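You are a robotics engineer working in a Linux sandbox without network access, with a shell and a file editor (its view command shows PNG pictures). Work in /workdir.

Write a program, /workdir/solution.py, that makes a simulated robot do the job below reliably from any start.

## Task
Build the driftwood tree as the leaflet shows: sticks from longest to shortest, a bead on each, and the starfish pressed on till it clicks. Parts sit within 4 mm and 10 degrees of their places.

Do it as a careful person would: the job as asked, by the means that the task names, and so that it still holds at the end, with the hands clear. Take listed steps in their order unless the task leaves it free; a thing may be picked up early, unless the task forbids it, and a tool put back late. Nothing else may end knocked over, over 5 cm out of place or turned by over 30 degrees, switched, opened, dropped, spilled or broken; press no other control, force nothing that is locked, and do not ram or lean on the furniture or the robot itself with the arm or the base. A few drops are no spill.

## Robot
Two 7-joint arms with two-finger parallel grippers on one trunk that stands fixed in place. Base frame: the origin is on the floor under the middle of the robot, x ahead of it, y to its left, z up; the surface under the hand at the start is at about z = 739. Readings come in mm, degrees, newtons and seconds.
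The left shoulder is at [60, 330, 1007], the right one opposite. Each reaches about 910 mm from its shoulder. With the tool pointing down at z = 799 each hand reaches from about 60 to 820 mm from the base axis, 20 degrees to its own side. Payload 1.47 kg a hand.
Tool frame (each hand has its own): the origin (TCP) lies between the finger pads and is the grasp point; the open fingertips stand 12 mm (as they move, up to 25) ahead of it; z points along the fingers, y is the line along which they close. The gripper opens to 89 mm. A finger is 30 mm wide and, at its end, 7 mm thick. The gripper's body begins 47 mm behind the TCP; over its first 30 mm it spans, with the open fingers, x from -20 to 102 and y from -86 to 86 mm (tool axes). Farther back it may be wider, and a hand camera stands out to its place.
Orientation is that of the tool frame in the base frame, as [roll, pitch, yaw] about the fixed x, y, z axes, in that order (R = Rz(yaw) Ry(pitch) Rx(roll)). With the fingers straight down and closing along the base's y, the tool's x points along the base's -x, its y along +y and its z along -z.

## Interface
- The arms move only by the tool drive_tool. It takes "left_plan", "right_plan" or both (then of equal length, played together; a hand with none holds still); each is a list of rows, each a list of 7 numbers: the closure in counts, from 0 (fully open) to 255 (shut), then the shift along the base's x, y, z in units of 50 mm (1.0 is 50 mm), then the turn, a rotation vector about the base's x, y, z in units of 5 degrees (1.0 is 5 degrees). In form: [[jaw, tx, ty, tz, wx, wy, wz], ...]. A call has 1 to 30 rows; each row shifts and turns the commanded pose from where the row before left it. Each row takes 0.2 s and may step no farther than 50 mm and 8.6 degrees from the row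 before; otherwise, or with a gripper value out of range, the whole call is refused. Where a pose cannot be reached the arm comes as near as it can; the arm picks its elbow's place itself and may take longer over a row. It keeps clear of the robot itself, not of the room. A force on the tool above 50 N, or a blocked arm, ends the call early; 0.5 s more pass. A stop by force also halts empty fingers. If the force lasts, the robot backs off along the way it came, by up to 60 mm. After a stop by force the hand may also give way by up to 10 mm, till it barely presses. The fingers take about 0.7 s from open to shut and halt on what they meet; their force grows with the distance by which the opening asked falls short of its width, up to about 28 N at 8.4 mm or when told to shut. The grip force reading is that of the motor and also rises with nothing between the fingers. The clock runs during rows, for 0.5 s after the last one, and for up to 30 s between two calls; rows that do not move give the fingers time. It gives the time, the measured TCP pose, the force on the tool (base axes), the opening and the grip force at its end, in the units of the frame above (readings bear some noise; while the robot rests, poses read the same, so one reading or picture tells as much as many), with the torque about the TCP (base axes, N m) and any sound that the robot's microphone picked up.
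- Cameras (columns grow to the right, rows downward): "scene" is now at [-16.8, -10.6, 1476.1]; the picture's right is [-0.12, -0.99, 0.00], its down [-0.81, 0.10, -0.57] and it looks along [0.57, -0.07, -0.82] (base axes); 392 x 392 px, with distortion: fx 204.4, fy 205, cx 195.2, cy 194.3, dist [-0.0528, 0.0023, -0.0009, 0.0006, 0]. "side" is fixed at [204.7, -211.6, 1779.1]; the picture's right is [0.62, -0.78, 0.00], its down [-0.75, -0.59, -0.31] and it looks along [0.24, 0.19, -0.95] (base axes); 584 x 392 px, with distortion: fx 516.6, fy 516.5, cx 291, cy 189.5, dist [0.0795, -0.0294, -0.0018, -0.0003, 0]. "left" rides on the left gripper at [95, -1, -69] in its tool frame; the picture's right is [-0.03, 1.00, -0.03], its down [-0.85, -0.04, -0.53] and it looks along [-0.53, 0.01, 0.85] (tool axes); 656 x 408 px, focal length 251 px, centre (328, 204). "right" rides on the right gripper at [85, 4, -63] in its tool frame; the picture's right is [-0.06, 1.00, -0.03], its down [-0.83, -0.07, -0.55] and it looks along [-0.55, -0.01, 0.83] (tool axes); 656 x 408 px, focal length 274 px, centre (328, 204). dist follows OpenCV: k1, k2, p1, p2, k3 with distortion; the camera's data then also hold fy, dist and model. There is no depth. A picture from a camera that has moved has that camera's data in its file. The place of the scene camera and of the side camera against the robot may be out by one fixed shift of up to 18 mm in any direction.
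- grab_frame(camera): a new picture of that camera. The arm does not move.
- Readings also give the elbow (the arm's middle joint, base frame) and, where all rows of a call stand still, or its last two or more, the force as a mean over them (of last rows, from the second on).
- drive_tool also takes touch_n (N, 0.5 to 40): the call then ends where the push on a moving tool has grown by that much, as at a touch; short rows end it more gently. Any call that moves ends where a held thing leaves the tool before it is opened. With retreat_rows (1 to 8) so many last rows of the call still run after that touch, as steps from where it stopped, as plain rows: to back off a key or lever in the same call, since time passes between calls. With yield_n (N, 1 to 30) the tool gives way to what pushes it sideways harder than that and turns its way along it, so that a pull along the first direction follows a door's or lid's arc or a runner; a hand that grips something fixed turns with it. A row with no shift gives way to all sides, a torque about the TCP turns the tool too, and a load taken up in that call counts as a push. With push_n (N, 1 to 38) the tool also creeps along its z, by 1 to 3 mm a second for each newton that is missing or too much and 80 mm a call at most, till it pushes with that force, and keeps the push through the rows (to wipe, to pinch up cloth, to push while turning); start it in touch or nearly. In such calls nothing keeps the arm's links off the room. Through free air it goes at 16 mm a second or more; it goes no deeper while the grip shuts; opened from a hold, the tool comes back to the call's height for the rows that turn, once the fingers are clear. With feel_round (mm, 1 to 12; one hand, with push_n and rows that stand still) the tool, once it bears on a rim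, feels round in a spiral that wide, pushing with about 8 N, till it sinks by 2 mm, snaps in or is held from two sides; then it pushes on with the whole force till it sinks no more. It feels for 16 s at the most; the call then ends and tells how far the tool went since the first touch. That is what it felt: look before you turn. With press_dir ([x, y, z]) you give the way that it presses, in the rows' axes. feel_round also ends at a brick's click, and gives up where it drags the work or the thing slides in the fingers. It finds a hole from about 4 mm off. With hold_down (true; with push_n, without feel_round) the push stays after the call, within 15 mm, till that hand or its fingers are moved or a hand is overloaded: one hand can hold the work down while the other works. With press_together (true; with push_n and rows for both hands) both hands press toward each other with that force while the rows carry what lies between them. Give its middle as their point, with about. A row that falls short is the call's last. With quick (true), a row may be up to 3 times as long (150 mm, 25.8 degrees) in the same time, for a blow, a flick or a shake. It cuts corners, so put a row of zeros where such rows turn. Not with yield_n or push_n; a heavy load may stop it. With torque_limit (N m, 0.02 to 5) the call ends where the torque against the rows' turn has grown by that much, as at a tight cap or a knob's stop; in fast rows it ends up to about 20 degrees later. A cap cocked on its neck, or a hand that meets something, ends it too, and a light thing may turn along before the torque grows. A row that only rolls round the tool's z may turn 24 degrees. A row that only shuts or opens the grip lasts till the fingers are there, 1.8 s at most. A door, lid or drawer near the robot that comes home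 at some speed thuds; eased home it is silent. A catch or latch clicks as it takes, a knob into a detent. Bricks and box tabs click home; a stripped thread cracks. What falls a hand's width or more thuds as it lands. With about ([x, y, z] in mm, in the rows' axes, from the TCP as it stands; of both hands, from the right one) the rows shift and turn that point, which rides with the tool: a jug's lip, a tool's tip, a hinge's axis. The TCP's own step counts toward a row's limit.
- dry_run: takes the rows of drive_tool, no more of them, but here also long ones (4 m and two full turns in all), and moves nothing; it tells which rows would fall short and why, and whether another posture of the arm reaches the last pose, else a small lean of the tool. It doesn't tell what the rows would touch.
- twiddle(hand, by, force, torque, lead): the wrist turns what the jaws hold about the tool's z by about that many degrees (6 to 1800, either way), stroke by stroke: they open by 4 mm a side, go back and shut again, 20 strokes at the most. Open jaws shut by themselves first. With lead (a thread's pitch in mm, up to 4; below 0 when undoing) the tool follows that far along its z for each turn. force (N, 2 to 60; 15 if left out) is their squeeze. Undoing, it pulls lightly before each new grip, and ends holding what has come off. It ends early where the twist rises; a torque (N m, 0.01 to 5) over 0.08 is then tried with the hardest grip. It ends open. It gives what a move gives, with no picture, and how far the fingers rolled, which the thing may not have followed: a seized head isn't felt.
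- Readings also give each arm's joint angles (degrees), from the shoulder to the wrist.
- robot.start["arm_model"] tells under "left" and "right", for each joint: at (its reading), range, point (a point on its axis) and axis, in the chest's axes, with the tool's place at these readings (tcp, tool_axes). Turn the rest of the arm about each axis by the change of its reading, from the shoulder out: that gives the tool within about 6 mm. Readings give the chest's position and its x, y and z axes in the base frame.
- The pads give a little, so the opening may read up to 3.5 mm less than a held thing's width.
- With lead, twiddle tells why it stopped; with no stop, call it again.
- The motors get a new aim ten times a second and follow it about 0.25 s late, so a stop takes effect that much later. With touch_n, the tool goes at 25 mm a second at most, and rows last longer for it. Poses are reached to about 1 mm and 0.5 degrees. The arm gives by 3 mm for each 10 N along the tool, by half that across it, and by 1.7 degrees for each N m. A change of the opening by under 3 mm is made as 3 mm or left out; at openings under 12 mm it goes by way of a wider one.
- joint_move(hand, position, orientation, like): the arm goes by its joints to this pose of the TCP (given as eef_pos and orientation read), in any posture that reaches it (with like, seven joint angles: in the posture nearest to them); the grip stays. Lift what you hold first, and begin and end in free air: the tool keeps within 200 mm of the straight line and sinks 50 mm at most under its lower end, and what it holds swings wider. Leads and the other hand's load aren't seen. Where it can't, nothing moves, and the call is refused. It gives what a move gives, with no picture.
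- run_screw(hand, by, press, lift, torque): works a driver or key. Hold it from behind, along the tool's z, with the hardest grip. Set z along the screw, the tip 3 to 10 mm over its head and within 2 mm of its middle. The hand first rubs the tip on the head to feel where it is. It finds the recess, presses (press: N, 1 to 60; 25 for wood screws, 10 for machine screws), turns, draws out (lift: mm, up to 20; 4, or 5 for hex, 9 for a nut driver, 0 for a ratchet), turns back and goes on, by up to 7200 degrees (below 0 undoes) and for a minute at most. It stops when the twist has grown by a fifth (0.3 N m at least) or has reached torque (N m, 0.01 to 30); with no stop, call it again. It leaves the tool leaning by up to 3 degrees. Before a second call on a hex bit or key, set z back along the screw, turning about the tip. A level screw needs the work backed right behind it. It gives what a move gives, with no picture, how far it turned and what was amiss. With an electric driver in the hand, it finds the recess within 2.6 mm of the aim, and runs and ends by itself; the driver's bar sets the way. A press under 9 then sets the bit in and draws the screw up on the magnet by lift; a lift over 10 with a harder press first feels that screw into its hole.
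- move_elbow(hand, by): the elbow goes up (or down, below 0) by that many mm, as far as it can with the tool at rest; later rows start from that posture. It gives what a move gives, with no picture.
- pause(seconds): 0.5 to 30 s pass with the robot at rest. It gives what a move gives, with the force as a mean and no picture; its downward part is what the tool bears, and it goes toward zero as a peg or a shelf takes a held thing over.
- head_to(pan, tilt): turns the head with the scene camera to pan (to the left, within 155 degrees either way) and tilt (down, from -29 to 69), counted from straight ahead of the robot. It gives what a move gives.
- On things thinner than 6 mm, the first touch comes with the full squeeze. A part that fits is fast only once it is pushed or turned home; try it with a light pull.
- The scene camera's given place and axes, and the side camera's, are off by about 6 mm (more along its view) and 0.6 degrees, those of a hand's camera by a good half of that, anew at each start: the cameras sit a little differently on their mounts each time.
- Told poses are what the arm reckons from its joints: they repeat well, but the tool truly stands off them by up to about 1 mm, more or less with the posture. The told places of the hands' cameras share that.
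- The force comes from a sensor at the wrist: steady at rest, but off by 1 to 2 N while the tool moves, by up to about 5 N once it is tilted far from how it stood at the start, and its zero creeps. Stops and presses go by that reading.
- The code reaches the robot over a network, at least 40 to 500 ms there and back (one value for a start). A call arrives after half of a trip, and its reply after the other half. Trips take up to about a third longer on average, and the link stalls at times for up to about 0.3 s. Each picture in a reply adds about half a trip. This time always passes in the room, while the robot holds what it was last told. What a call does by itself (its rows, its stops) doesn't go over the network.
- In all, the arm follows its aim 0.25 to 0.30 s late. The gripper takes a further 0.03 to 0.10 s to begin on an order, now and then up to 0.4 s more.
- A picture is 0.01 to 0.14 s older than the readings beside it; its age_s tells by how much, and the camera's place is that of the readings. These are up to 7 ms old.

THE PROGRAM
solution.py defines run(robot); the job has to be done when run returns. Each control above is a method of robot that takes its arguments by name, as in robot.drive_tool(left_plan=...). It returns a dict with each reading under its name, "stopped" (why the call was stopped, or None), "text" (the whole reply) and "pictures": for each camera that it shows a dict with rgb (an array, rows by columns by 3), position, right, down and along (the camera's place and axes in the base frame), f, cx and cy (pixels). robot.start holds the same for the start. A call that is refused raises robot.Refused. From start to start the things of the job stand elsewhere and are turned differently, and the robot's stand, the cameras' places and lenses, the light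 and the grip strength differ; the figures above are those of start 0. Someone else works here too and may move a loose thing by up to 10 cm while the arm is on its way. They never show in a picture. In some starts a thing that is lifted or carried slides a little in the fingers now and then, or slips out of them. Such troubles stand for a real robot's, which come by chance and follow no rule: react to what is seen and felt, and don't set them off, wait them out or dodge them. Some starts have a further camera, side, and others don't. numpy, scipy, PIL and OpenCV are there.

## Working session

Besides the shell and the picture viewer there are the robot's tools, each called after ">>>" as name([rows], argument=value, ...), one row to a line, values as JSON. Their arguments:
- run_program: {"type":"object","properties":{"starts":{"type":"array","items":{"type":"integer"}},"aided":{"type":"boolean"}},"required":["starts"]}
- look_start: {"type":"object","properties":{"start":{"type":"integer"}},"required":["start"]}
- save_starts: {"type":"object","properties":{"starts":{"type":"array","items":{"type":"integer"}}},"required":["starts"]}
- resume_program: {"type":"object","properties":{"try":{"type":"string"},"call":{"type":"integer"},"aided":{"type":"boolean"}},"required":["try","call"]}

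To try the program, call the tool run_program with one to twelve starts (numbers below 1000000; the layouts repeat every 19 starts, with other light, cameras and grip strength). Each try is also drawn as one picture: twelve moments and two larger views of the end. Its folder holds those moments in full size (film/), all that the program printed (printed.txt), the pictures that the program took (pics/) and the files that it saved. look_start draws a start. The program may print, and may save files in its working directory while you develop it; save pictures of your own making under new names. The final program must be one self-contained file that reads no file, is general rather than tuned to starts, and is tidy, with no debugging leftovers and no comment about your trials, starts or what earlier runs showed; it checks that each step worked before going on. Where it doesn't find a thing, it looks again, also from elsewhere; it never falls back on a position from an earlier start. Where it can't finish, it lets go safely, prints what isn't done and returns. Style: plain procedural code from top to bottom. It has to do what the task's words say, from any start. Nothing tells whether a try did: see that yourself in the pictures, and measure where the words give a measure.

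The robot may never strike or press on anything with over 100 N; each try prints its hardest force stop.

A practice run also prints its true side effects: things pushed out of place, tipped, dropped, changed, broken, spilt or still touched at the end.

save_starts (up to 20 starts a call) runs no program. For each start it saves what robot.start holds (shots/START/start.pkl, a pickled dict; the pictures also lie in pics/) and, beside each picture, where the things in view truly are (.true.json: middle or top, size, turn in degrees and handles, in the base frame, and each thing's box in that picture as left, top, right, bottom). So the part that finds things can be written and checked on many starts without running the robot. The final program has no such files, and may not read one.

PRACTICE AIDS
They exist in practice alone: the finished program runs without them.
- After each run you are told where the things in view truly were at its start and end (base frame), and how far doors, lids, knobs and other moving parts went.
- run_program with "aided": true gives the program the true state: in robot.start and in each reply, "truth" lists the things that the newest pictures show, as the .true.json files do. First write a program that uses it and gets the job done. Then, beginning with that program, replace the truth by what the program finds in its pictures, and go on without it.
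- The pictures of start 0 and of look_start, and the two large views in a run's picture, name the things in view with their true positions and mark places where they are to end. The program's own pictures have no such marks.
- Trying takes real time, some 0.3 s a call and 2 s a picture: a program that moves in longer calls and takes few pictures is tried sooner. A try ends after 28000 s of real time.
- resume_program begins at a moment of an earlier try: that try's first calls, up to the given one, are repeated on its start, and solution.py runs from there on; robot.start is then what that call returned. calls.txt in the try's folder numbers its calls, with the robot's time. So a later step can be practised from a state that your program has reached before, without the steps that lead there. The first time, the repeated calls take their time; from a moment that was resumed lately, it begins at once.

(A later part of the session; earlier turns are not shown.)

```bash
cd /workdir && cat src/e_plan.py src/f_look.py
```

```text
# ---------------------------------------------------------------- choosing a hand and its way of standing

def seat_height(world, built):
    """How high over the table the tree stands with so many sticks and beads on it."""
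    return world.scale * (STONE_HEIGHT + (built + 1) // 2 * HEIGHT["stick"] + built // 2 * HEIGHT["bead"])


def footprint(xy, yaw, length, width):
    """The map's cells under a bar with round ends."""
    mask = np.zeros(np.array(AREA_SIZE) // CELL, np.uint8)
    half = level(yaw)[:2] * max(length - width, 0) / 2
    ends = [np.int32(np.round((xy + way * half - AREA_ORIGIN) / CELL))[::-1].tolist() for way in (1, -1)]
    return cv2.line(mask, *ends, 1, int(round(width / CELL))) > 0


def part_footprint(world, part, margin=0.0):
    if part.kind == "stick":
        return footprint(part.xy, part.yaw, part.length + 2 * margin, 25 * world.scale + 2 * margin)
    length = part.length if part.kind == "star" else 0
    return footprint(part.xy, part.yaw, length + 2 * margin, WIDTH[part.kind] * world.scale + 2 * margin)


def tree_heights(world, built):
    """The height map of the stone, the rod and the sticks among the first so many parts."""
    stone, scale = world.stone, world.scale
    heights = sum(footprint(stone.xy, stone.yaw, *(size * scale * STONE_SIZE)) * share * seat_height(world, 0)
                  for size, share in ((1.02, 0.7), (0.9, 0.3)))
    for number in range((built + 1) // 2):
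        cells = footprint(stone.xy, stone.yaw + STICK_TURNS[number], STICK_LENGTHS[number] * scale + 8, 32 * scale)
        heights[cells] = seat_height(world, 2 * number + 1)
    heights[footprint(stone.xy, 0, 0, 26)] = ROD_HEIGHT * scale
    return heights


def map_room(world, bare):
    """Maps the table's free top, and the heights of what stands on it besides the kit."""
    bare = bare[::CELL, ::CELL]
    top = convex_hull(bare)
    kit = cv2.dilate(np.uint8(tree_heights(world, world.built) > 0), disc(24 / CELL)) > 0
    for part in world.loose:
        if part.kind != "star":
            kit |= part_footprint(world, part, 6)
    others = cv2.morphologyEx(cv2.erode(top, disc(24 / CELL)) & np.uint8(~bare & ~kit), cv2.MORPH_OPEN, disc(5))
    heights = cv2.morphologyEx(others, cv2.MORPH_CLOSE, disc(24 / CELL)) * CLUTTER_HEIGHT
    if world.block is not None:
        block = footprint(world.block, 0, 0, 100 * world.scale)
        heights[block] = np.minimum(heights[block], BLOCK_HEIGHT * world.scale)
    offsets = lattice(AREA_ORIGIN, AREA_SIZE, 0, CELL) - at(world.leaflet.xy, 0)
    behind, beside = offsets @ level(world.leaflet.yaw), offsets @ level(world.leaflet.yaw + 90)
    sheet = (behind > -2) & (abs(beside) < LEAFLET_SIZE[0] / 2 + 4)
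    heights[sheet] = np.minimum(8 + behind[sheet] * np.tan(np.radians(LEAFLET_SLOPE)), 265)
    world.room, world.table_top = heights, cv2.erode(top, disc(60 / CELL), borderValue=0) > 0


def obstacles(world, built=None, without=()):
    """Height maps of all that is in the way (of the tree only if built is given), widened by each of the margins."""
    heights = world.room if built is None else np.maximum(world.room, tree_heights(world, built))
    for part in world.loose:
        if not any(part is other for other in without):
            height = HEIGHT[part.kind] * world.scale + (star_foot(world, part.xy) if part.kind == "star" else 0)
            heights = np.maximum(heights, part_footprint(world, part) * height)
    return {margin: (cv2.dilate if margin > 0 else cv2.erode)(np.float32(heights), disc(2 * abs(margin) / CELL))
            for margin in (-4, -2, 0, 2, 4, 8, 18, 30)}


def block_points(xs, ys, zs, step):
    axes = [np.linspace(low, high, int((high - low) / step) + 2) for low, high in (xs, ys, zs)]
    return np.array(np.meshgrid(*axes)).reshape(3, -1).T


@lru_cache
def hand_points(opening):
    """Points in the tool frame on the fingers, and on the rest of the hand up to the wrist."""
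    inner = opening / 2
    finger = block_points((-15, 15), (0, 7), (-15, 25), 5)
    finger[:, 1] = inner + finger[:, 1] * np.interp(finger[:, 2], (-15, 25), (2, 1))
    hand = np.vstack([block_points((-15, 15), (-inner - 20, inner + 20), (-30, -15), 12),
                      block_points((-18, 18), (-inner - 40, inner + 40), (-75, -32), 12),
                      block_points((-22, 30), (-55, 55), (-90, -48), 16),
                      block_points((30, 108), (-25, 25), (-90, -50), 16),
                      block_points((-58, 45), (-45, 45), (-126, -80), 12),
                      block_points((-48, 48), (-48, 48), (-200, -126), 16)])
    return np.vstack([finger, finger * [1, -1, 1]]), hand


def arm_points(arm, pose):
    """Points on the underside of wherever the wrist and the forearm may be, as the elbow swivels."""
    tool, wrist = attitude(*pose[3:])[:, 2], wrist_of(pose)
    span = np.linalg.norm(arm.shoulder - wrist)
    back = (arm.shoulder - wrist) / span
    side = level(bearing(back) + 90)
    bend = np.arccos(np.clip((span ** 2 + FOREARM ** 2 - UPPER_ARM ** 2) / (2 * span * FOREARM), -1, 1))
    bend += np.radians(FOREARM_KINK)
    centres = []
    for swivel in np.radians([-45, 0, 45]):
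        along = back * np.cos(bend) + (np.cross(back, side) * np.cos(swivel) + side * np.sin(swivel)) * np.sin(bend)
        hinge = np.cross(tool, along) / np.linalg.norm(np.cross(tool, along))
        centres += [out * along + way * FOREARM_CRANK * hinge for out in range(0, 200, 45) for way in (-1, 0, 1)]
        centres += [way * WRIST_OFFSET * np.cross(hinge, tool) for way in ((1,) if pose[4] < 35 else (1, -1))]
    bowl = np.array([rim * np.cos(dip) - UP * np.sin(dip) for rim in CIRCLE[::4] for dip in (0.3, 1.1)])
    return (wrist + np.array(centres)[:, None] + ARM_RADIUS * bowl).reshape(-1, 3)


def lift_needed(world, arm, pose, opening, maps):
    """By how much a hand would have to stay above this pose to be clear of everything, also on its way down.
    There is one height map for the fingers, one for the rest of the hand and one for the arm."""
    axes = attitude(*pose[3:])
    groups = [pose[:3] + (points - CORNER) @ axes.T for points in hand_points(round(opening))] + [arm_points(arm, pose)]
    lift = 0.0
    for points, heights, gap in zip(groups, maps, (2, 4, 6)):
        below = ndimage.map_coordinates(heights, ((points[:, :2] - AREA_ORIGIN) / CELL).T, order=0)
        lift = max(lift, np.max((world.table + below + gap - points[:, 2])[below > 0], initial=0.0))
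    return lift


def strain(arm, pose):
    """How awkward a pose is for the arm; infinite where it is plainly out of reach."""
    wrist = wrist_of(pose)
    span = np.hypot(apart(wrist, arm.shoulder), 170)
    twist = abs(wrap(pose[3] - bearing(wrist - arm.shoulder)))
    if span < 250 or too_far(arm, pose) or twist > 150 or wrist[0] < 110:
        return np.inf
    return ((span - 470) / 170) ** 4 + (twist / 90) ** 2 + (max(0, 260 - wrist[0]) / 100) ** 2


def passing_lean(arm):
    """The least lean at which the rod passes in front of the hand's camera."""
    out, back = arm.eye[0] - CORNER[0], CORNER[2] - arm.eye[2]
    return min(np.degrees(np.arctan2(out, back) + np.arcsin(17.5 / np.hypot(out, back))), 58.5)


def leans_for(world, arm, built):
    """The leans with which the next part can be led down to its seat."""
    if built == 14:
        return [36, 46]
    bare_rod = ROD_HEIGHT * world.scale - seat_height(world, built)
    return [passing_lean(arm), 40] if bare_rod < 115 else [passing_lean(arm)]


def grip_height(world, part):
    """How high over the table the fingertips' corner is when it grips this part."""
    return star_foot(world, part.xy) + STAR_GRIP_HEIGHT if part.kind == "star" else GRIP_HEIGHT


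def cheapest(options, count=None):
    return sorted(options, key=lambda option: option.cost)[:count]


def headings_along(part, yaw):
    return range(0, 360, 15) if part.kind == "bead" else (yaw, yaw + 180)


def bad_record(ways, arm, pose):
    """What it adds to the cost of a pose that it was part of these ways, which failed."""
    return sum(2 for way in ways for stance in (way.grip, way.end) if way.arm is arm and abs(stance.pose - pose).max() < 12)


def stances(world, arm, part, place, headings, lean, maps, short=0.0, most_lift=0.0):
    """The ways in which a hand can stand round a part at a place, or that far short of it, best first."""
    found = []
    for heading in headings:
        pose = pose_for(arm, place - short * level(heading), heading, lean)
        cost, fits = strain(arm, pose) + bad_record(world.failed, arm, pose), []
        if cost == np.inf or too_far(arm, raised(pose, carry_height(world) if most_lift else pose[2] + HOVER)):
            continue
        for slack, margins, penalty in CLEARANCES:
            opening = WIDTH[part.kind] * world.scale + slack
            lift = lift_needed(world, arm, pose, opening, [maps[margin] for margin in margins])
            if lift > most_lift:
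                break
            fits.append(Record(cost=cost + penalty + 3 * (lift > 0) + lift / 10, pose=pose, short=short,
                               opening=opening, lift=lift))
        found += cheapest(fits, 1)
    return cheapest(found)


def grips(world, arm, part, lean, maps, short=0.0):
    dip = 2 * CORNER[0] * np.sin(np.radians(min(lean, 0)))  # leaning back, the other corner is the lower one
    place = at(part.xy, world.table + grip_height(world, part) + dip)
    return stances(world, arm, part, place, headings_along(part, part.yaw), lean, maps, short)


def wanted_yaw(world, built):
    return world.stone.yaw + (STICK_TURNS[built // 2] if built < 14 else 0)


def placings(world, part, built):
    """For each arm and lean, the ways to stand at the seat of the next part."""
    maps = obstacles(world, without=[part])
    seat = at(world.stone.xy, world.table + seat_height(world, built) + GRIP_HEIGHT)
    headings = headings_along(part, wanted_yaw(world, built))
    return [(arm, lean, stances(world, arm, part, seat, headings, lean, maps, most_lift=60))
            for arm in world.arms.values() for lean in leans_for(world, arm, built)]


def ways_to_tree(world, part, ends, maps):
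    """The ways to take a part from where it lies to the tree in one grip."""
    return [Record(arm=arm, part=part, grip=grip, end=end, laid=None, cost=grip.cost + end.cost + 0.3 * arm.parked)
            for arm, lean, stands in ends if stands
            for grip in grips(world, arm, part, lean, maps)[:5:2] for end in stands[:2]]


def loose_grips(world, arm, part, maps):
    """The ways to grip a part only to lay it elsewhere: with any lean, and a stick also off its middle."""
    found = []
    for lean, middle in PAD_MIDDLE.items():
        for share in (0, 0.15, 0.3) if part.kind == "stick" else (0,):
            for grip in grips(world, arm, part, lean, maps, middle + share * part.length)[:2]:
                grip.cost += abs(30 - lean) / 40 + 3 * share
                found.append(grip)
    return cheapest(found)


def free_places(world, part, maps, away_from=None):
    """The part as it would lie at each free place of the table, the handiest places first."""
    spots = np.vstack([part.xy, np.mgrid[300:700:20, -360:400:20].reshape(2, -1).T])
    reach = np.linspace(-0.5, 0.5, 15)[:, None] * (part.length - 20 if part.kind != "bead" else 0)
    free = world.table_top & (maps[30] == 0)
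    if away_from:
        free &= ~part_footprint(world, away_from, ELBOW_ROOM)
    for xy in sorted(spots, key=lambda xy: apart(xy, part.xy) + 1.5 * apart(xy, (470, 0))):
        for yaw in range(0, 180, 180 if part.kind == "bead" else 15):
            if ndimage.map_coordinates(free, ((xy + reach * level(yaw)[:2] - AREA_ORIGIN) / CELL).T, order=0).all():
                yield Record(**{**vars(part), "xy": xy, "yaw": yaw})


def ways_aside(world, part, built, away_from=None):
    """The ways to lay a part down elsewhere, so that it can go on a tree of so many parts in one grip.
    The worse the best one found, the longer the search goes on."""
    now, then = obstacles(world, world.built, [part]), obstacles(world, built, [part])
    ends = placings(world, part, built)
    starts = [(arm, grip) for arm in world.arms.values() for grip in loose_grips(world, arm, part, now)[:3]]
    ways = []
    for laid in free_places(world, part, then, away_from) if starts else ():
        for onward in cheapest(ways_to_tree(world, laid, ends, then), 1):
            cost = DETOUR_COST + onward.cost + apart(laid.xy, part.xy) / 300
            ways += cheapest([Record(arm=arm, part=part, grip=grip, end=end, laid=laid, cost=cost + grip.cost + end.cost)
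                              for arm, grip in starts
                              for end in grips(world, arm, laid, grip.pose[4], now, grip.short)[:1]], 2)
        if len(ways) > 30 * max(1, min((way.cost - way.grip.cost - DETOUR_COST for way in ways), default=0)):
            break
    return ways


def lift_along(world, way, poses, margins):
    """By how much a path would have to be raised for the hand, with the way's part in it, to clear everything."""
    maps = obstacles(world, world.built, [way.part])
    lifts = []
    for pose in np.vstack([np.linspace(start, goal, 20) for start, goal in zip(poses, poses[1:])]):
        load = footprint((pose[:3] + way.grip.short * level(pose[3]))[:2], pose[3], way.part.length, WIDTH["stick"])
        lifts += [world.table + maps[margins[0]][load].max() - pose[2],
                  lift_needed(world, way.arm, pose, way.grip.opening, [maps[margin] for margin in margins])]
    return max(lifts)


def passage_height(world, way):
    """How high the corner has to go to carry the part over to its new place."""
    if not way.laid:
        return carry_height(world)
    return min(way.grip.pose[2] + lift_along(world, way, [way.grip.pose, way.end.pose], (30, 30, 30)) + 25, carry_height(world))


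def rod_tip(world):
    """Where the last few sightings put the rod's tip."""
    return np.median(world.tips[-5:], 0)


def aiming_poses(world, heading, lean):
    """Poses to both sides of the rod's tip, from which the camera sees it past the held part."""
    middle = rod_tip(world) + (38 if world.built == PART_COUNT - 1 else 28) * UP - 25 * level(heading)
    return [np.r_[middle + side * level(heading + 90), heading, lean] for side in (38, -38)]


def approach(world, ways):
    """Brings a hand over its part for the best of these ways that the arm can follow, and gives that way.
    Ways like one that it cannot follow count as worse."""
    def cost(way):
        return way.cost + sum(bad_record(dead_ends, way.arm, stance.pose) for stance in (way.grip, way.end))

    dead_ends = []
    for _ in range(min(len(ways), 12)):
        way = min((way for way in ways if not any(way is bad for bad in dead_ends)), key=cost)
        arm, grip, end, high = way.arm, way.grip.pose, way.end.pose, passage_height(world, way)
        hover = raised(grip, grip[2] + HOVER)
        descent = way_up(arm, hover, swing_height(world))[::-1] + [hover]
        carrying = [over(arm, end, high)] if way.laid else aiming_poses(world, *end[3:])
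        if lift_along(world, way, descent, (0, 0, 4)) <= 0:
            make_room_for(world, arm)
            if swing_to(world, arm, descent[0]) and can_reach(arm, [hover, grip, over(arm, grip, high), *carrying, end]):
                return way
        dead_ends.append(way)
        world.failed.append(way)
    return None


# ---------------------------------------------------------------- looking round

def look(arm):
    return make_view(arm, arm.robot.grab_frame(camera=arm.name)["pictures"][arm.name])


def look_wide(arm):
    if arm.jaw:
        set_jaw(arm, FULL_OPENING)
        rest(arm, 1)
    return look(arm)


def look_from(world, xy, headings=range(0, 360, 30), lean=32):
    """A view with a hand's camera over this place, taken by whichever arm gets there more easily."""
    options = []
    for arm in world.arms.values():
        for heading in headings:
            corner = at(xy - (attitude(heading, lean) @ (arm.eye - CORNER))[:2], swing_height(world))
            pose = over(arm, pose_for(arm, corner, heading, lean), corner[2])
            options.append((strain(arm, pose) + arm.parked + apart(pose, corner) / 10, arm, pose))
    for _, arm, pose in sorted(options, key=lambda option: option[0])[:8]:
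        make_room_for(world, arm)
        if swing_to(world, arm, pose):
            return look_wide(arm)
    raise Trouble("no camera gets to where it has to look")


def sweep(world, aside):
    """Views of the whole work area from both hands; aside shifts the places they are taken from."""
    views = []
    for arm in world.arms.values():
        rise(arm, swing_height(world))
    for arm in sorted(world.arms.values(), key=lambda arm: arm.parked):
        make_room_for(world, arm)
        own = []
        for x, y, heading, lean in SURVEY_POSES:
            pose = np.array([x + aside, SIDE[arm.name] * (y + aside), swing_height(world), SIDE[arm.name] * heading, lean])
            if swing_to(world, arm, pose):
                own.append(look_wide(arm))
        if own:
            learn_table_colour(arm, own, world.table)
        views += own
    return views


def update_parts(world, views):
    """Brings the list of loose parts up to date with what these views show."""
    seen = [group[0] for group in group_sightings(views, world.table, 10)]
    for part in seen:
        part.xy = part.hole
        part.number = abs(STICK_LENGTHS * world.scale - part.length).argmin() if part.kind == "stick" else None
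    star = spot_star(views, world)
    if star and all(star.match > old.match for old in world.loose if old.kind == "star"):
        star.number = 0
        seen.append(star)
        world.block = star.xy if world.block is None else world.block

    def outdated(old):
        middle = at(old.xy, world.table + grip_height(world, old) + 7) + 7 * CIRCLE
        return (any(new.colour == old.colour and (apart(new.xy, old.xy) < 15 if old.kind == "bead" else new.number == old.number)
                    for new in seen) or any(is_table(sample(view, middle)).mean() > 0.6 for view in views))

    world.loose = seen + [old for old in world.loose if not outdated(old)]


def first_survey(world, aside):
    """Finds the table, the kit and the leaflet, and reads the leaflet."""
    views = sweep(world, aside)
    calibrate(world, views)
    lengths = [group[0].length for group in group_sightings(views, world.table, 10) if group[0].kind == "stick"]
    stones = [stone for stone in (spot_stone(view, world.table) for view in views) if stone]
    if len(lengths) < 4 or not stones:
        raise Trouble("the stone or the sticks are not in sight")
    world.scale = min(np.arange(0.88, 1.22, 0.002),
                      key=lambda scale: np.abs(np.subtract.outer(lengths, STICK_LENGTHS * scale)).min(1).sum())
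    views.append(look_from(world, min(stones, key=lambda stone: stone.slant).xy))
    world.stone = spot_stone(views[-1], world.table)
    if not world.stone:
        raise Trouble("the stone is not in sight from above")
    world.stone.yaw = stone_direction(views[-1], world.stone, world.table)
    world.tips = [at(world.stone.xy, world.table + ROD_HEIGHT * world.scale)]
    world.top, world.loose, world.block = world.stone, [], None
    update_parts(world, views)
    bare = bare_table(views, world.table)
    world.leaflet = spot_leaflet(bare, world.stone)
    map_room(world, bare)
    front = world.leaflet.xy - (120 + aside) * level(world.leaflet.yaw)[:2]
    colours = read_bead_colours(look_from(world, front, world.leaflet.yaw + np.array([-15, 0, 15]), 58), world)
    if len(world.loose) != 15:
        raise Trouble(f"{len(world.loose)} parts are in sight instead of 15")
    if sorted(colours or []) != sorted(part.colour for part in world.loose if part.kind == "bead"):
        raise Trouble("the beads on the leaflet are not those on the table")
    world.colours = colours


def is_on_tree(world, part):
    """Whether a look at the tree shows this part on top, rather than the one before it."""
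    view = look_from(world, world.stone.xy - [50, 0])
    if part.kind == "star":
        centre = rod_tip(world) + UP * (STAR_CENTRE - SOCKET_DEPTH) * world.scale
        return fit_star([view], centre, range(0, 180, 15), world.scale).match > 0.5
    ring = at(world.stone.xy, world.table + seat_height(world, world.built + 1)) + 7.5 * CIRCLE
    warm = np.median(sample(view, ring)[:, 0])
    return abs(warm - part.warm) < abs(warm - world.top.warm)


def look_again(world, setbacks, way):
    """After a first setback a look from over its place, after further ones over the whole table."""
    if setbacks == 1 and way:
        update_parts(world, [look_from(world, way.part.xy)])
        return
    views = sweep(world, 35 * (setbacks % 3 - 1))
    update_parts(world, views)
    map_room(world, bare_table(views, world.table))
```

```bash
cd /workdir && cat src/g_act.py src/h_run.py src/z_dev.py dev/wraps.py; ls dev runs 2>/dev/null | head -80
```

```text
# ---------------------------------------------------------------- handling parts

def check_from_above(world, arm, part):
    """Measures a part's place once more from just over it."""
    view = look(arm)
    if part.kind == "star":
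        star = fit_star([view], star_centre(world, part.xy), [part.yaw], world.scale)
        xy, there = star.xy, star.match > 0.6 and abs(wrap(star.yaw - part.yaw, 180)) < 10
        part.match = 0  # any later sighting takes its place
    else:
        top = world.table + HEIGHT[part.kind] * world.scale
        xy, depth = dark_spot(view, part.xy, top, 7)
        rim = sample(view, at(xy, top) + 7 * CIRCLE)
        there = depth > 0.1 and np.median(tints(rim)[part.colour.replace("wood", "white")]) > 1
    if not there or apart(xy, part.xy) > 6:
        raise Trouble(f"the {part.kind} is no longer where it was")
    part.xy = xy


def pick_up(world, way):
    """Comes down round a part, feels for the table and grips."""
    arm, part, grip = way.arm, way.part, way.grip
    set_jaw(arm, WIDTH[part.kind] * world.scale + 20)
    come_down(arm, raised(grip.pose, grip.pose[2] + HOVER))
    check_from_above(world, arm, part)
    corner = at(part.xy, grip.pose[2]) - grip.short * level(grip.pose[3])
    set_jaw(arm, grip.opening)
    settle_at(arm, at(corner, arm.corner[2] - 15))
    if go_to_height(arm, corner[2] + (0 if part.kind == "star" else 10), touch=5):
        raise Trouble(f"something is in the way to the {part.kind}")
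    if part.kind != "star":
        if not go_to_height(arm, corner[2] - 12, 1.5, touch=3) or arm.corner[2] > corner[2] + (6 if way.laid else 3):
            raise Trouble("the table is not felt where it was seen")
        if arm.corner[2] < corner[2] + 2:
            shift(arm, UP * (GRIP_HEIGHT + 0.3))
    set_jaw(arm, 0)
    rest(arm)
    if abs(arm.opening - WIDTH[part.kind] * world.scale) > (8 if way.laid else 5):
        raise Trouble(f"the fingers did not close on the {part.kind}")
    world.held = Record(part=part, home=pose_of(arm), opening=grip.opening, on_rod=False)
    shift(arm, 25 * UP, 10)


def put_down(world, arm, pose, opening, via):
    """Carries the held part at the height via to a pose on the table, and lets go of it."""
    rise(arm, via)
    come_down(arm, raised(pose, min(pose[2] + 40, via)))
    if not go_to_height(arm, pose[2] + 9, touch=5):
        go_to_height(arm, pose[2] - 9, 1.5, touch=3)
    let_go(world, arm, opening)


def let_go(world, arm, opening):
    set_jaw(arm, opening)
    world.held = None
    rest(arm)
    shift(arm, 20 * UP, 10)
    rise(arm, swing_height(world))


def aim_at_rod(world, arm, heading, lean):
    """Looks at the rod's tip from both sides; gives the pose that sets the held part's hole on it."""
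    kind, views = world.held.part.kind, []
    for pose in aiming_poses(world, heading, lean):
        move_to(arm, pose)
        views.append(look(arm))
    tip, clearness = spot_rod_tip(views, rod_tip(world), 8, world.scale)
    if clearness > 0.45:
        world.tips.append(tip)
        world.stone.xy = rod_tip(world)[:2]
    elif len(world.tips) > 2:
        tip = rod_tip(world)
    elif clearness < 0.25:
        raise Trouble("the rod's tip is not in sight")
    if kind == "star":
        centres = [view.corner + UP * (STAR_CENTRE * world.scale - STAR_GRIP_HEIGHT) for view in views]
        fits = [fit_star([view], centre, [heading], world.scale) for view, centre in zip(views, centres)]
        ahead = np.mean([fit.xy - view.corner[:2] for fit, view in zip(fits, views)], 0) @ level(heading)[:2]
        heading -= np.mean([fit.yaw for fit in fits]) - arm.heading
        return np.r_[tip - ahead * level(heading) + UP * STAR_GRIP_HEIGHT, heading, lean]
    (ahead, left), clearness = spot_hole_in_hand(views, kind, world.scale)
    if clearness < 0.35:
        raise Trouble(f"the {kind} has shifted in the fingers")
    return np.r_[tip - ahead * level(heading) - left * level(heading + 90) + UP * GRIP_HEIGHT, heading, lean]


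def start_on_rod(arm, aim):
    """Lowers the hole over the rod's tip, trying places round the aim if it bears on the rim; tells whether it went on."""
    move_to(arm, raised(aim, aim[2] + 14))
    for miss, turn in ((0, 0), (2, 0), (2, 180), (2, 90), (2, 270), (4, 0), (4, 180)):
        settle_at(arm, aim[:3] + miss * level(arm.heading + turn) + 8 * UP)
        if not go_to_height(arm, aim[2] - 9, 1.5, touch=9) or arm.corner[2] < aim[2] - 6:
            return True
        go_to_height(arm, aim[2] + 8, 10)
    return False


def lead_down(world, arm, seat, lift):
    """Leads a threaded part down the rod till it bears on the tree, or to lift above that; tells whether it bears."""
    seat += world.seat_error
    for _ in range(6):
        stopped = arm.corner[2] > seat + 9 and go_to_height(arm, seat + max(lift, 7), touch=6)
        if not stopped and (lift or not go_to_height(arm, seat - 10, 2, touch=6)):
            return False
        if arm.corner[2] < seat + 6:
            world.seat_error += (arm.corner[2] - seat) / 2
            return True
        rest(arm)
        shift(arm, UP + np.clip(at(arm.force, 0) * 0.3, -1.2, 1.2))
    return False


def press_home(arm):
    """Presses straight down, a little harder each time, and eases off again; tells whether it clicked."""
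    rest(arm)
    unloaded, place = arm.force, arm.corner
    if not go_to_height(arm, place[2] - 22, 1.5, touch=6):
        raise Trouble("the starfish found no seat")
    seat, clicked = arm.corner[2], False
    for _ in range(24):
        clicked = "snap" in arm.heard or "click" in arm.heard
        if clicked or (arm.force - unloaded)[2] > 40 or arm.corner[2] < seat - 6:
            break
        shift(arm, at(0.7 * (place - arm.corner), -2.5))
    for _ in range(16):
        push = (arm.force - unloaded)[2]
        if push < 1.5:
            break
        shift(arm, at(0.7 * (place - arm.corner), np.clip(0.35 * push, 1.2, 5)))
        clicked = clicked or "snap" in arm.heard
    return clicked


def press_from_above(world):
    """Presses on the top of a starfish that sits on the rod, with the shut fingers."""
    top = rod_tip(world) + UP * (HEIGHT["star"] - SOCKET_DEPTH) * world.scale
    poses = [(arm, pose_for(arm, top + 40 * UP + CORNER[0] * attitude(heading, lean)[:, 0], heading, lean))
             for arm in world.arms.values() for heading in range(0, 360, 45) for lean in (0, 15)]
    for arm, pose in sorted(poses, key=lambda option: strain(*option) + option[1][4] / 3)[:10]:
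        make_room_for(world, arm)
        if swing_to(world, arm, raised(pose, pose[2] + 40)) and can_reach(arm, [raised(pose, top[2] - 30)]):
            set_jaw(arm, 0.3)
            go_to_height(arm, pose[2] - 25)
            world.clicked = press_home(arm)
            go_to_height(arm, pose[2] + 40)
            break
    if not world.clicked:
        raise Trouble("the starfish did not click")


def count_in(world, part):
    world.loose = [other for other in world.loose if other is not part]
    world.top, world.built, world.carried, world.failed = part, world.built + 1, None, []


def add_to_tree(world, way):
    """Takes a part from the table to its seat on the tree."""
    arm, part, end = way.arm, way.part, way.end
    pick_up(world, way)
    world.carried = part
    rise(arm, carry_height(world))
    world.held.on_rod = any(start_on_rod(arm, aim_at_rod(world, arm, *end.pose[3:])) for _ in range(2))
    if not world.held.on_rod:
        raise Trouble("the hole does not go over the rod")
    if part.kind == "star":
        world.topped = True
        seated = world.clicked = press_home(arm)
    else:
        seated = lead_down(world, arm, end.pose[2], end.lift)
    let_go(world, arm, end.opening)
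    if not seated and not is_on_tree(world, part):
        raise Trouble(f"the {part.kind} is not on the tree")
    count_in(world, part)


def lay_aside(world, way):
    pick_up(world, way)
    put_down(world, way.arm, way.end.pose, way.end.opening, passage_height(world, way))
    way.part.xy, way.part.yaw = way.laid.xy, way.laid.yaw
    update_parts(world, [look_from(world, way.laid.xy)])


def resting_pose(world, arm, held):
    """Where to put a held part back: where it lay, but the starfish on the bare table, away from its peg."""
    if held.part.kind == "star":
        maps = obstacles(world, world.built, [held.part])
        for laid in free_places(world, held.part, maps):
            for stance in grips(world, arm, laid, arm.lean, maps):
                if stance.cost < 1.5:
                    return stance.pose
    return held.home


def make_safe(world):
    """After trouble: a part still held goes back on the table, and the hands rise clear."""
    for arm in world.arms.values():
        if arm.jaw == 255:
            held, world.held = world.held, None
            if held and arm.opening > 5 and not held.on_rod and arm.corner[2] > held.home[2] + 5:
                put_down(world, arm, resting_pose(world, arm, held), held.opening, carry_height(world))
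            else:
                let_go(world, arm, max(arm.opening, 20) + 8)
        rise(arm, carry_height(world))


# ---------------------------------------------------------------- the job

def parts_for(world, built):
    """The loose parts that would do as the next one on a tree of so many."""
    if built == 14:
        return [part for part in world.loose if part.kind == "star"]
    if built % 2:
        return [part for part in world.loose if part.colour == world.colours[built // 2]]
    return [part for part in world.loose if part.kind == "stick" and part.number == built // 2]


def last_turn(world, part):
    """How many parts the tree will have, at the most, when this one is due."""
    return max((built for built in range(15) if any(part is other for other in parts_for(world, built))), default=0)


def is_shut_in(world, part):
    """Whether the branches will keep the hands from a part by the time of its turn."""
    turn = last_turn(world, part)
    if part.kind == "star" or turn <= world.built or apart(part.xy, world.stone.xy) > 220:
        return False
    maps = obstacles(world, turn, [other for other in world.loose if other.kind != "star"])
    covered = (tree_heights(world, turn)[part_footprint(world, part, 4)] > seat_height(world, 0) + 1).any()
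    return covered or all(grip.cost > 7 for arm in world.arms.values() for grip in loose_grips(world, arm, part, maps))


def choose_way(world):
    """Decides what to move next and brings a hand over it: a part that the next stick would shut in,
    else the part that is due, to the tree or to a better place, else a part that lies in its way."""
    if world.built in (0, 2, 4):
        for part in world.loose:
            way = is_shut_in(world, part) and approach(world, ways_aside(world, part, last_turn(world, part)))
            if way:
                return way
    parts = parts_for(world, world.built)
    if not parts:
        raise Trouble("the next part is not in sight")
    ways = [way for part in parts for way in
            ways_to_tree(world, part, placings(world, part, world.built), obstacles(world, world.built, [part]))]
    way = (approach(world, [way for way in ways if way.cost < DETOUR_COST + 3])
           or approach(world, ways + ways_aside(world, parts[0], world.built)))
    for other in sorted(world.loose, key=lambda other: apart(other.xy, parts[0].xy))[1:]:
        if not way and other.kind != "star" and (part_footprint(world, other) & part_footprint(world, parts[0], 0.8 * ELBOW_ROOM)).any():
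            way = approach(world, ways_aside(world, other, last_turn(world, other), away_from=parts[0]))
    if not way:
        raise Trouble(f"no hand can get at the next {parts[0].kind}")
    return way


def take_stock(world, setbacks, way):
    """After a setback, on the given way if any: finds out where things are now."""
    make_safe(world)
    if world.carried and is_on_tree(world, world.carried):
        count_in(world, world.carried)
    elif world.colours:
        world.carried = None
        look_again(world, setbacks, way)


def build(world):
    """Surveys the table and builds the tree, taking stock anew after each setback."""
    setbacks, detours, way = 0, 0, None
    while not world.clicked and setbacks < 8 and detours < 12:
        try:
            if setbacks:
                take_stock(world, setbacks, way)
            way = None
            if not world.colours:
                first_survey(world, 35 * ((setbacks + 1) % 3 - 1))
            elif world.built == PART_COUNT:
                press_from_above(world)
            else:
                way = choose_way(world)
                if way.laid:
                    lay_aside(world, way)
                else:
                    add_to_tree(world, way)
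                detours = detours + 1 if way.laid else 0
            setbacks = 0
        except Trouble as trouble:
            print(f"Setback: {trouble}.")
            setbacks += 1
            world.failed += [way] if way else []


def run(robot):
    world = Record(arms={name: make_arm(robot, name) for name in HANDS}, table=739.0, scale=1.16, colours=None,
                   built=0, loose=[], held=None, carried=None, failed=[], seat_error=0.0, topped=False, clicked=False)
    build(world)
    try:
        make_safe(world)
        for arm in world.arms.values():
            park(world, arm)
    except Trouble as trouble:
        print(f"The hands may not be clear: {trouble}.")
    if world.clicked:
        print("The tree is built.")
    elif world.built == PART_COUNT:
        print("Not done: the starfish is on the rod but has not clicked home.")
    else:
        print(f"Not done: {7 - (world.built + 1) // 2} sticks, {7 - world.built // 2} beads and the starfish are not on the tree.")


# ======== DEV TAIL ========
import pickle, time, traceback, builtins
_LOG=open('log.txt','w');_S={'t':0,'n':0,'truth':{}};_VIEWS=[]
def _f(x):
    if isinstance(x,np.ndarray): return str(np.round(x.astype(float),1).tolist()) if x.size<9 else 'arr'
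    if isinstance(x,(float,np.floating)): return str(round(float(x),2))
    if isinstance(x,(list,tuple)): return '('+' '.join(_f(y) for y in x[:16])+')'
    if isinstance(x,Record):
        if hasattr(x,'shoulder'): return x.name
        if hasattr(x,'lens'): return 'view%d'%getattr(x,'n',-1)
        if hasattr(x,'arms'): return ''
        return '{'+' '.join(k+'='+_f(v) for k,v in vars(x).items() if k not in('view','pixel','slant','hole','breadth','home','laid','width','length'))+'}'
    return str(x)
def log(*a): builtins.print('%d %.0f'%(_S['n'],_S['t']),*[_f(x) for x in a],file=_LOG,flush=True)
def print(*a): log("PRINT",*a)
class _Robot:
    def __init__(s,r): s.r=r;s.start=r.start;s.Refused=r.Refused
    def __getattr__(s,name):
        def call(**k):
            try:r=getattr(s.r,name)(**k)
            except s.Refused as e: log('  REFUSED',name,k.get('position'),k.get('like'),str(e)[:200]);raise
            _S['n']+=1;_S['t']=r.get('time_s',_S['t'])
            extra={a:b for a,b in r.items() if not a.startswith(('left_','right_','chest','head ','truth','pict','text','time','stopped')) and 'joints allow' not in a}
            if name=='dry_run':
                if any('short' in a for a in r): log('  DRY',str(extra)[:230])
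            elif name=='grab_frame': _S['truth']=r.get('truth')
            else:
                h=k.get('hand') or ('left' if 'left_plan' in k else 'right')
                R=Rotation.from_euler('xyz',r[h+'_orientation'],degrees=True).as_matrix()
                log('    mv',h[0],np.array(r[h+'_eef_pos'])+R@CORNER,round(bearing(R[:,0])),'F',r[h+'_contact_force'],'w',r[h+'_gripper_width'],[int(a) for a in r[h+'_joint angles']],'el',int(r[h+'_elbow'][2]),(r['stopped'] or '')[:70],extra or '')
            return r
        return call
def _wrap(name,pre=False):
    f=globals()[name]
    def g(*a,**k):
        if pre: log('>'+name,*a)
        t=time.process_time();r=f(*a,**k);t=time.process_time()-t
        if not pre: log(' ',name,'->',r if not(isinstance(r,list) and len(r)>7) else len(r),'cpu %.1f'%t if t>1 else '')
        return r
    globals()[name]=g
for _n in _POST: _wrap(_n)
for _n in _PRE: _wrap(_n,True)
_look=look
def look(arm):
    v=_look(arm);v.n=_S['n'];w=_S.get('w')
    _VIEWS.append(dict(n=v.n,hand=arm.name,tcp=arm.tcp,axes=arm.axes,opening=arm.opening,heading=arm.heading,mount=arm.mount,colour=arm.table_colour,truth=_S['truth'],
        by=traceback.extract_stack()[-2].name,table=w.table,scale=w.scale,built=w.built,stone=getattr(w,'stone',None) and w.stone.xy.copy(),held=w.held and w.held.part.kind))
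    pickle.dump(_VIEWS,open('views.pkl','wb'))
    if _S['truth']: log('   truth',[(t['name'][:9],t['centre'],t['yaw'],t['tilt']) for t in _S['truth'] if apart(t['centre'],arm.corner)<20 or 'base' in t['name']])
    return v
_fs=first_survey
def first_survey(w,a):
    _S['w']=w
    try:_fs(w,a)
    finally:
        log('SURVEY',w.table,w.scale,getattr(w,'stone',0),getattr(w,'leaflet',0),getattr(w,'colours',0),[(a.mount,a.eye,passing_lean(a)) for a in w.arms.values()])
        for p in w.loose: log('   ',p)
        strip=lambda r:Record(**{k:v for k,v in vars(r).items() if k not in('robot','view')})
        pickle.dump(Record(**{**vars(w),'arms':{k:strip(a) for k,a in w.arms.items()},'loose':[strip(p) for p in w.loose]}),open('world.pkl','wb'))
_run=run
def run(robot):
    t=time.time()
    try:
        _run(_Robot(robot))
        if robot.start.get('truth'):
            T=robot.grab_frame(camera='scene')['truth'];b=[x for x in T if 'base' in x['name']][0];w=_S['w']
            o=[];A=[x for x in T if x is not b and x['name'][:3] in('dri','sea','sta')]
            for x in sorted([x for x in A if apart(x['centre'],b['centre'])<8 and 'bead' not in x['name']],key=lambda x:x['centre'][2]):
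                k=7 if 'star' in x['name'] else abs(STICK_LENGTHS-x['size'][0]/w.scale).argmin()
                dz=x['centre'][2]-(b['foot_top_z'][1]+20*w.scale if k==7 else b['foot_top_z'][0]+seat_height(w,2*k)+8*w.scale)
                o.append('%d:%+d/z%+d'%(k,wrap(x['yaw']-b['yaw']-(STICK_TURNS+(0,))[k],180),round(dz))+(' T%d'%x['tilt'] if x['tilt']>2 else '')+(' off%.0f'%apart(x['centre'],b['centre']) if apart(x['centre'],b['centre'])>2.5 else ''))
            log('JUDGE',*o,'loose',[(x['name'][:5],x['centre']) for x in A if apart(x['centre'],b['centre'])>=8])
    except Exception: log(traceback.format_exc());builtins.print("CRASHED: see log.txt")
    finally: log('END real',time.time()-t,'cpu',time.process_time())
_POST='check_from_above is_on_tree spot_rod_tip spot_hole_in_hand aim_at_rod press_home start_on_rod'.split()
_PRE='add_to_tree lay_aside make_safe lead_down press_from_above'.split()
dev:
aimviews.py
both.sh
build.sh
cal.py
ed.py
fk.py
inhand.py
lg.sh
lib0.py
lib1.py
lib2.py
lr.sh
maps.py
off.py
plan_sim.py
sheet.py
show.py
slip.py
stone_chk.py
stone_h.py
sum.sh
survey_chk.py
t1.py
t2.py
t3.py
tips.py
tr.py
util.py
why.py
worlds.py
wraps.py

runs:
002_start1
004_start0
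005_start0
006_start0
007_start0
008_start0
009_start0
010_start0
010_start1
010_start10
010_start11
010_start2
010_start3
010_start4
010_start5
010_start6
010_start7
010_start8
010_start9
011_start1
012_start1
013_start4
013_start5
014_start10
014_start12
014_start13
014_start14
014_start15
014_start16
014_start17
014_start18
014_start8
015_start0
015_start11
015_start14
016_start11
016_start12
016_start18
016_start5
017_start0
017_start1
017_start11
017_start12
017_start18
017_start2
018_start10
```

```bash
cd /workdir && ls runs | tail -30; cat dev/ed.py dev/sum.sh dev/lg.sh dev/lr.sh dev/off.py dev/both.sh dev/plan_sim.py; ls runs/020_start8 runs/020_start8/pics | head -30
```

```text
016_start12
016_start18
016_start5
017_start0
017_start1
017_start11
017_start12
017_start18
017_start2
018_start10
018_start13
018_start3
018_start4
018_start6
018_start7
018_start8
018_start9
019_start3
019_start4
020_start10
020_start13
020_start14
020_start15
020_start6
020_start7
020_start8
020_start9
021_start15
022_start8
023_start8
def edit(p,*pairs):
    s=open('/workdir/src/'+p).read()
    for a,b in zip(pairs[::2],pairs[1::2]):
        if isinstance(a,tuple):
            i=s.index(a[0]);j=s.index(a[1],i) if a[1] else len(s);s=s[:i]+b+s[j:]
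        else:
            assert s.count(a)==1,(p,a,s.count(a));s=s.replace(a,b)
    open('/workdir/src/'+p,'w').write(s)
#!/bin/bash
# sum.sh RUN : outcome of each start
for d in $(ls -dv /workdir/runs/$1_start*); do echo "== ${d##*start}: asides $(grep -c '>lay_aside' $d/log.txt) dry $(grep -c DRY $d/log.txt) refused $(grep -c REFUSED $d/log.txt)"; grep -e PRINT -e JUDGE -e Traceback -e Error -e "END real" -e "-> False" -e "is_on_tree" $d/log.txt | sed 's/PRINT //' | cut -c1-170 | head -${2:-14}; grep -o -e "^[0-9]* .*leant[^']*" -e "^[0-9]* .*thud" $d/log.txt | sed -E 's/ F .*\{//' | head -4; done
#!/bin/bash
# brief log
grep -v -e "  mv " -e truth -e front_dir -e aim_at -e ">lead" -e "on_rod -> True" -e '^[0-9]* [0-9]*     {' -e check_from -e ways_aside -e make_safe -e DRY -e REFUSED runs/$1/log.txt | sed -E 's/ number=None//; s/ lift=0.0//g; s/ short=0.0//g; s/kind=//; s/colour=//; s/spot_//; s/another posture.*//; s/([0-9][0-9])\.[0-9]+/\1/g; s/,//g; s/(pose|arm|part|grip|end|xy)=//g; s/opening=/o/g; s/cost=/c/g; s/short=/sh/g; s/  +/ /g' | awk '/rod_tip/{printf "%s",$0;next} /hole_in/{print $5,$6,$7;next} {print}' | cut -c1-${2:-200}
#!/bin/bash
# lr.sh DIR from to
awk -v a=$2 -v b=$3 '$1>=a && $1<=b' runs/$1/log.txt | sed -E 's/ \([-0-9]+ [-0-9]+ [-0-9]+ [-0-9]+ [-0-9 ]+\) el [0-9]+//; s/stopped in row ([0-9]+) \([a-z]+ hand\): the force on the tool changed.*much?/TOUCH\1/; s/stopped in row ([0-9]+) \([a-z]+ hand\): the force on the tool changed by as mu?/TOUCH\1/; s/  +/ /g; s/,//g' | cut -c1-${4:-200}
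import sys;sys.path.insert(0,'/workdir/dev')
from util import *
def load(*names):
    g={}
    exec(compile(''.join(open(f).read() for f in sorted(glob.glob('/workdir/src/[a-y]_*.py'))),'src','exec'),g);return g
G=load();globals().update({k:v for k,v in G.items() if not k.startswith('__')})
def views(i,run='010'):
    d=start(i);arms={};mnt={}
    for h in HANDS:
        arms[h]=Record(name=h,mount=np.zeros(6),opening=88.8,table_colour=np.zeros(4,'f4'))
        p=d['pictures'][h];R=Rotation.from_euler('xyz',d[h+'_orientation'],degrees=True).as_matrix()
        mnt[h]=(R.T@(np.array(p['position'])-d[h+'_eef_pos']),R.T@np.array([p['right'],p['down'],p['along']]).T)
    V=[]
    for f in sorted(glob.glob(f'/workdir/runs/{run}_start{i}/pics/*_[lr]*.png'))[2:]:
        p=pic(f);h=f.split('_')[-1][:-4];a=arms[h]
        a.axes=np.array([p['right'],p['down'],p['along']]).T@mnt[h][1].T;a.tcp=p['position']-a.axes@mnt[h][0]
        a.corner=a.tcp+a.axes@CORNER;a.heading=bearing(a.axes[:,0])
        v=make_view(a,p);v.rgb=p['rgb'];V.append(v)
    for h in HANDS: learn_table_colour(arms[h],[v for v in V if v.arm is arms[h]],739)
    return arms,V
def pview(f,arms):
    r,q=pickle.load(open(f,'rb'));h,p=list(r['pictures'].items())[0];a=arms[h]
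    a.tcp=np.array(q[h+'_eef_pos']);a.axes=Rotation.from_euler('xyz',q[h+'_orientation'],degrees=True).as_matrix();a.opening=q[h+'_gripper_width']
    a.corner=a.tcp+a.axes@CORNER;a.heading=bearing(a.axes[:,0])
    v=make_view(a,p);v.rgb=p['rgb'];v.corner=a.tcp+a.axes@CORNER;v.truth=r.get('truth');return v
def rgbat(v,P,gain=1.):
    return np.clip(cv2.remap(v.rgb[:,:,::-1].copy(),project(v,P).astype('f4'),None,cv2.INTER_LINEAR)*gain,0,255).astype('u1')
def runviews(d,pick=lambda m:True):
    M=pickle.load(open(f'/workdir/runs/{d}/views.pkl','rb'));F=sorted(glob.glob(f'/workdir/runs/{d}/pics/*_[lr]*.png'),key=lambda f:int(f.split('/')[-1].split('_')[0]))[-len(M):];V=[]
    for m,f in zip(M,F):
        if not pick(m):continue
        a=Record(name=m['hand'],mount=m['mount'],opening=m['opening'],table_colour=m['colour'],tcp=m['tcp'],axes=m['axes'],heading=m['heading'],corner=m['tcp']+m['axes']@CORNER)
        p=pic(f);v=make_view(a,p);v.rgb=p['rgb'];v.m=Record(**m);V.append(v)
    return V
#!/bin/bash
export OMP_NUM_THREADS=1 OPENBLAS_NUM_THREADS=1
python $1 $(seq 0 9) > /tmp/a.txt 2>&1 &  python $1 $(seq 10 18) > /tmp/b.txt 2>&1; wait; cat /tmp/a.txt /tmp/b.txt
import sys;sys.path.insert(0,'/workdir/dev')
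from off import *
import time
def sim(w):
    out=[];w.tips=[at(w.stone.xy,w.table+247*w.scale)];w.topped=False;w.failed=[]
    G['approach']=lambda w,ways:min(ways,key=lambda a:a.cost,default=None)
    try:
        for _ in range(30):
            if w.built==15:break
            t=time.time();way=choose_way(w);part=way.part;t=time.time()-t
            if way.laid:
                out.append('[@%d ASIDE %s%s %s->%s lean %d sh %d g%.0f %.0f %.0fs]'%(w.built,part.kind[0],part.number if part.kind=='stick' else '',part.xy.astype(int),way.laid.xy.astype(int),way.grip.pose[4],way.grip.short,way.grip.cost,way.cost,t))
                part.xy,part.yaw=way.laid.xy,way.laid.yaw
            else:
                if way.cost>4.5 or way.end.lift or w.built==14: out.append('%s%d%s:%.0f+%.0f%s'%(part.kind[:4],w.built,way.arm.name[0],way.grip.cost,way.end.cost,' LIFT%d'%way.end.lift if way.end.lift else ''))
                w.loose=[p for p in w.loose if p is not part];w.built+=1
            for a in w.arms.values():a.parked=a is not way.arm
    except Trouble as e: out.append('FAIL@%d '%w.built+str(e))
    return out
if __name__=='__main__':
    for f in sys.argv[1:]:
        t=time.time();print(f,*sim(pickle.load(open(f'worlds/{f}.pkl' if f.isdigit() else f,'rb'))),round(time.time()-t),'s',flush=True)
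runs/020_start8:
calls.txt
film
film.png
log.txt
pics
printed.txt
solution.py
views.pkl
world.pkl

runs/020_start8/pics:
000_left.json
000_left.png
000_right.json
000_right.png
000_scene.json
000_scene.png
000_side.json
000_side.png
007_left.json
007_left.png
009_left.json
009_left.png
011_left.json
011_left.png
014_left.json
014_left.png
018_right.json
018_right.png
```

View /workdir/start0/pics/000_scene.png

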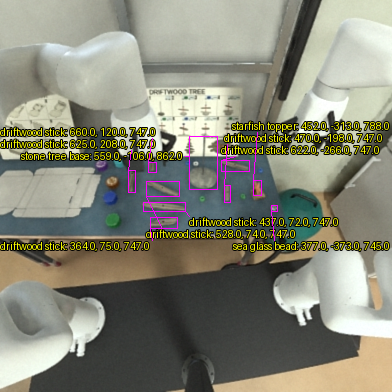

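```bash
cd /workdir && cat dev/slip.py | head -40; for d in runs/01[2-9]_* runs/020_*; do [ -f $d/log.txt ] && n=$(grep -c "left the tool\|fingers are empty" $d/log.txt) && [ $n -gt 0 ] && echo "== $d" && grep -e "left the tool" -e ">add_to" -e ">lay_" $d/log.txt | grep -B1 "left the tool" | grep -v '^--' | sed -E 's/ F .* w / w /; s/\([-0-9 ]+\) el [0-9]+//; s/grip=.*//; s/stopped in row//' | cut -c1-150; done 2>/dev/null
```

```text
import numpy as np
def run(robot):
    s=robot.start;h=min(('left','right'),key=lambda h:s[h+'_eef_pos'][2]);w=s[h+'_gripper_width']
    jaw=255 if FULL else int(255*(1-(w-3)/88.8))
    def go(rows):
        r=robot.drive_tool(**{h+'_plan':rows});p=np.array(r[h+'_eef_pos'])
        t=[t for t in r['truth'] if 'stick' in t['name'] and 170<t['size'][0]<190][0]
        print(r['time_s'],p[2],r[h+'_gripper_width'],(r['stopped'] or '')[:16],r.get('heard'),t['centre'],t['yaw'],t['tilt'])
    go([[jaw,0,0,STEP/50,0,0,0]]*4)
    go([[jaw,0,0,0,0,0,0]]*6)
== runs/012_start1
149 274 >add_to_tree  {arm=right part={xy=[450.0, 150.0] yaw=29.46 length=177.2 width=26.21 kind=stick colour=wood number=1} 
162 295     mv r [447.1, 148.6, 1023.5] 30 w 0.0   7 (right hand): the held thing left the tool; the comma {'heard': 'thud'}
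== runs/016_start11
== runs/016_start12
== runs/017_start11
== runs/017_start18
== runs/018_start3
== runs/019_start4
== runs/020_start10
170 307 >add_to_tree  {arm=right part={xy=[439.1, 79.2] yaw=16.21 warm=0.53 kind=stick colour=wood number=2} 
179 321     mv r [439.1, 79.0, 925.5] 16 w 0.0   6 (right hand): the held thing left the tool; the comma 
== runs/020_start15
403 776 >add_to_tree  {arm=left part={xy=[287.6, -173.6] yaw=-54.61 warm=0.47 kind=stick colour=wood number=6} 
413 794     mv l [286.7, -174.7, 1017.8] -55 w 0.0   6 (left hand): the held thing left the tool; the comman {'heard': 'thud'}
== runs/020_start8
77 142 >add_to_tree  {arm=right part={xy=[268.1, 272.8] yaw=87.28 warm=0.54 kind=stick colour=wood number=1} 
85 156     mv r [266.8, 272.7, 756.5] 88 w 0.0   3 (right hand): the held thing left the tool; the comma 
330 589 >add_to_tree  {arm=right part={xy=[464.3, 12.8] yaw=46.49 warm=0.54 kind=stick colour=wood number=5} 
338 603     mv r [465.2, 13.2, 756.7] 46 w 0.0   3 (right hand): the held thing left the tool; the comma 
462 808 >add_to_tree  {arm=right part={kind=star colour=orange xy=[499.2, -89.7] yaw=31.06 match=0.8 number=0} 
470 823     mv r [452.4, 98.5, 1023.4] 24 w 0.0   5 (right hand): the held thing left the tool; the comma {'heard': 'thud'}
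```

```bash
cd /workdir && ls runs/020_start8/pics | tail -30 | grep png; ls runs/020_start8/film; dev/lr.sh 020_start8 460 480 220
```

```text
650_right.png
652_right.png
654_right.png
656_right.png
661_left.png
666_left.png
668_left.png
670_left.png
672_left.png
675_right.png
677_right.png
680_right.png
682_right.png
686_right.png
690_scene.png
00_0s.png
01_39s.png
02_76s.png
03_138s.png
04_192s.png
05_273s.png
06_382s.png
07_529s.png
08_690s.png
09_853s.png
10_1003s.png
11_1077s.png
460 806 mv r [461.0 175.1 1066.4] 45 F (-0.2 1.5 0.6) w 37.9 
461 808 mv r [499.2 -90.2 1066.2] 31 F (-0.5 1.7 0.7) w 37.9 
462 808 >add_to_tree {arm=right part={kind=star colour=orange xy=[499.2 -89.7] yaw=31.06 match=0.8 number=0} grip={cost=0.05 pose=[499.2 -89.7 762.2 31.1 36.0] short=0.0 opening=31.48 lift=0.0} end={cost=0.24 pose=[461.9
463 810 mv r [499.1 -88.8 842.8] 31 F (-0.2 1.6 0.8) w 35.1 
464 810 truth ((stone tre (462.0 175.0 858.0) -160.0 0) (starfish (500.0 -91.0 781.0) 31.0 0))
464 810 check_from_above -> None 
465 811 mv r [501.0 -89.7 828.8] 31 F (-0.2 1.5 1.0) w 32.1 
466 815 mv r [501.0 -90.7 761.1] 31 F (-0.2 1.5 0.7) w 32.1 
467 816 mv r [500.9 -90.7 761.0] 31 F (-0.3 1.5 0.8) w 15.3 
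468 818 mv r [501.0 -90.8 785.6] 31 F (-0.2 1.4 0.6) w 15.3 
469 821 mv r [501.5 -90.1 1025.3] 31 F (-0.2 1.6 0.6) w 15.3 
470 823 mv r [452.4 98.5 1023.4] 24 F (0.1 1.2 0.8) w 0.0 stopped in row 5 (right hand): the held thing left the tool; the comma {'heard': 'thud'}
470 823 PRINT Setback: the fingers are empty.
470 823 >make_safe 
471 824 mv r [452.5 99.0 1023.2] 24 F (0.0 1.4 0.8) w 28.0 
472 825 mv r [452.2 98.7 1043.2] 24 F (-0.1 1.5 0.7) w 28.0 
473 827 mv r [452.3 98.9 1066.2] 24 F (-0.5 1.4 0.5) w 28.0 
474 829 mv r [391.3 134.6 1065.3] 60 F (-0.4 1.1 0.4) w 28.0 
475 830 mv r [391.3 134.8 1065.3] 60 F (-0.5 1.3 0.5) w 88.3 
476 830 truth ((stone tre (462.0 175.0 858.0) -160.0 0))
476 830 is_on_tree -> False 
477 832 mv r [463.0 -114.4 1065.3] 30 F (-0.3 1.6 0.8) w 88.3 
478 832 truth ((stone tre (462.0 175.0 858.0) -160.0 0))
479 834 mv r [400.0 -470.4 1065.7] 0 F (0.1 1.6 0.5) w 88.3 
480 835 mv l [400.1 469.5 1066.3] 0 F (0.2 -0.6 1.0) w 41.2 
```

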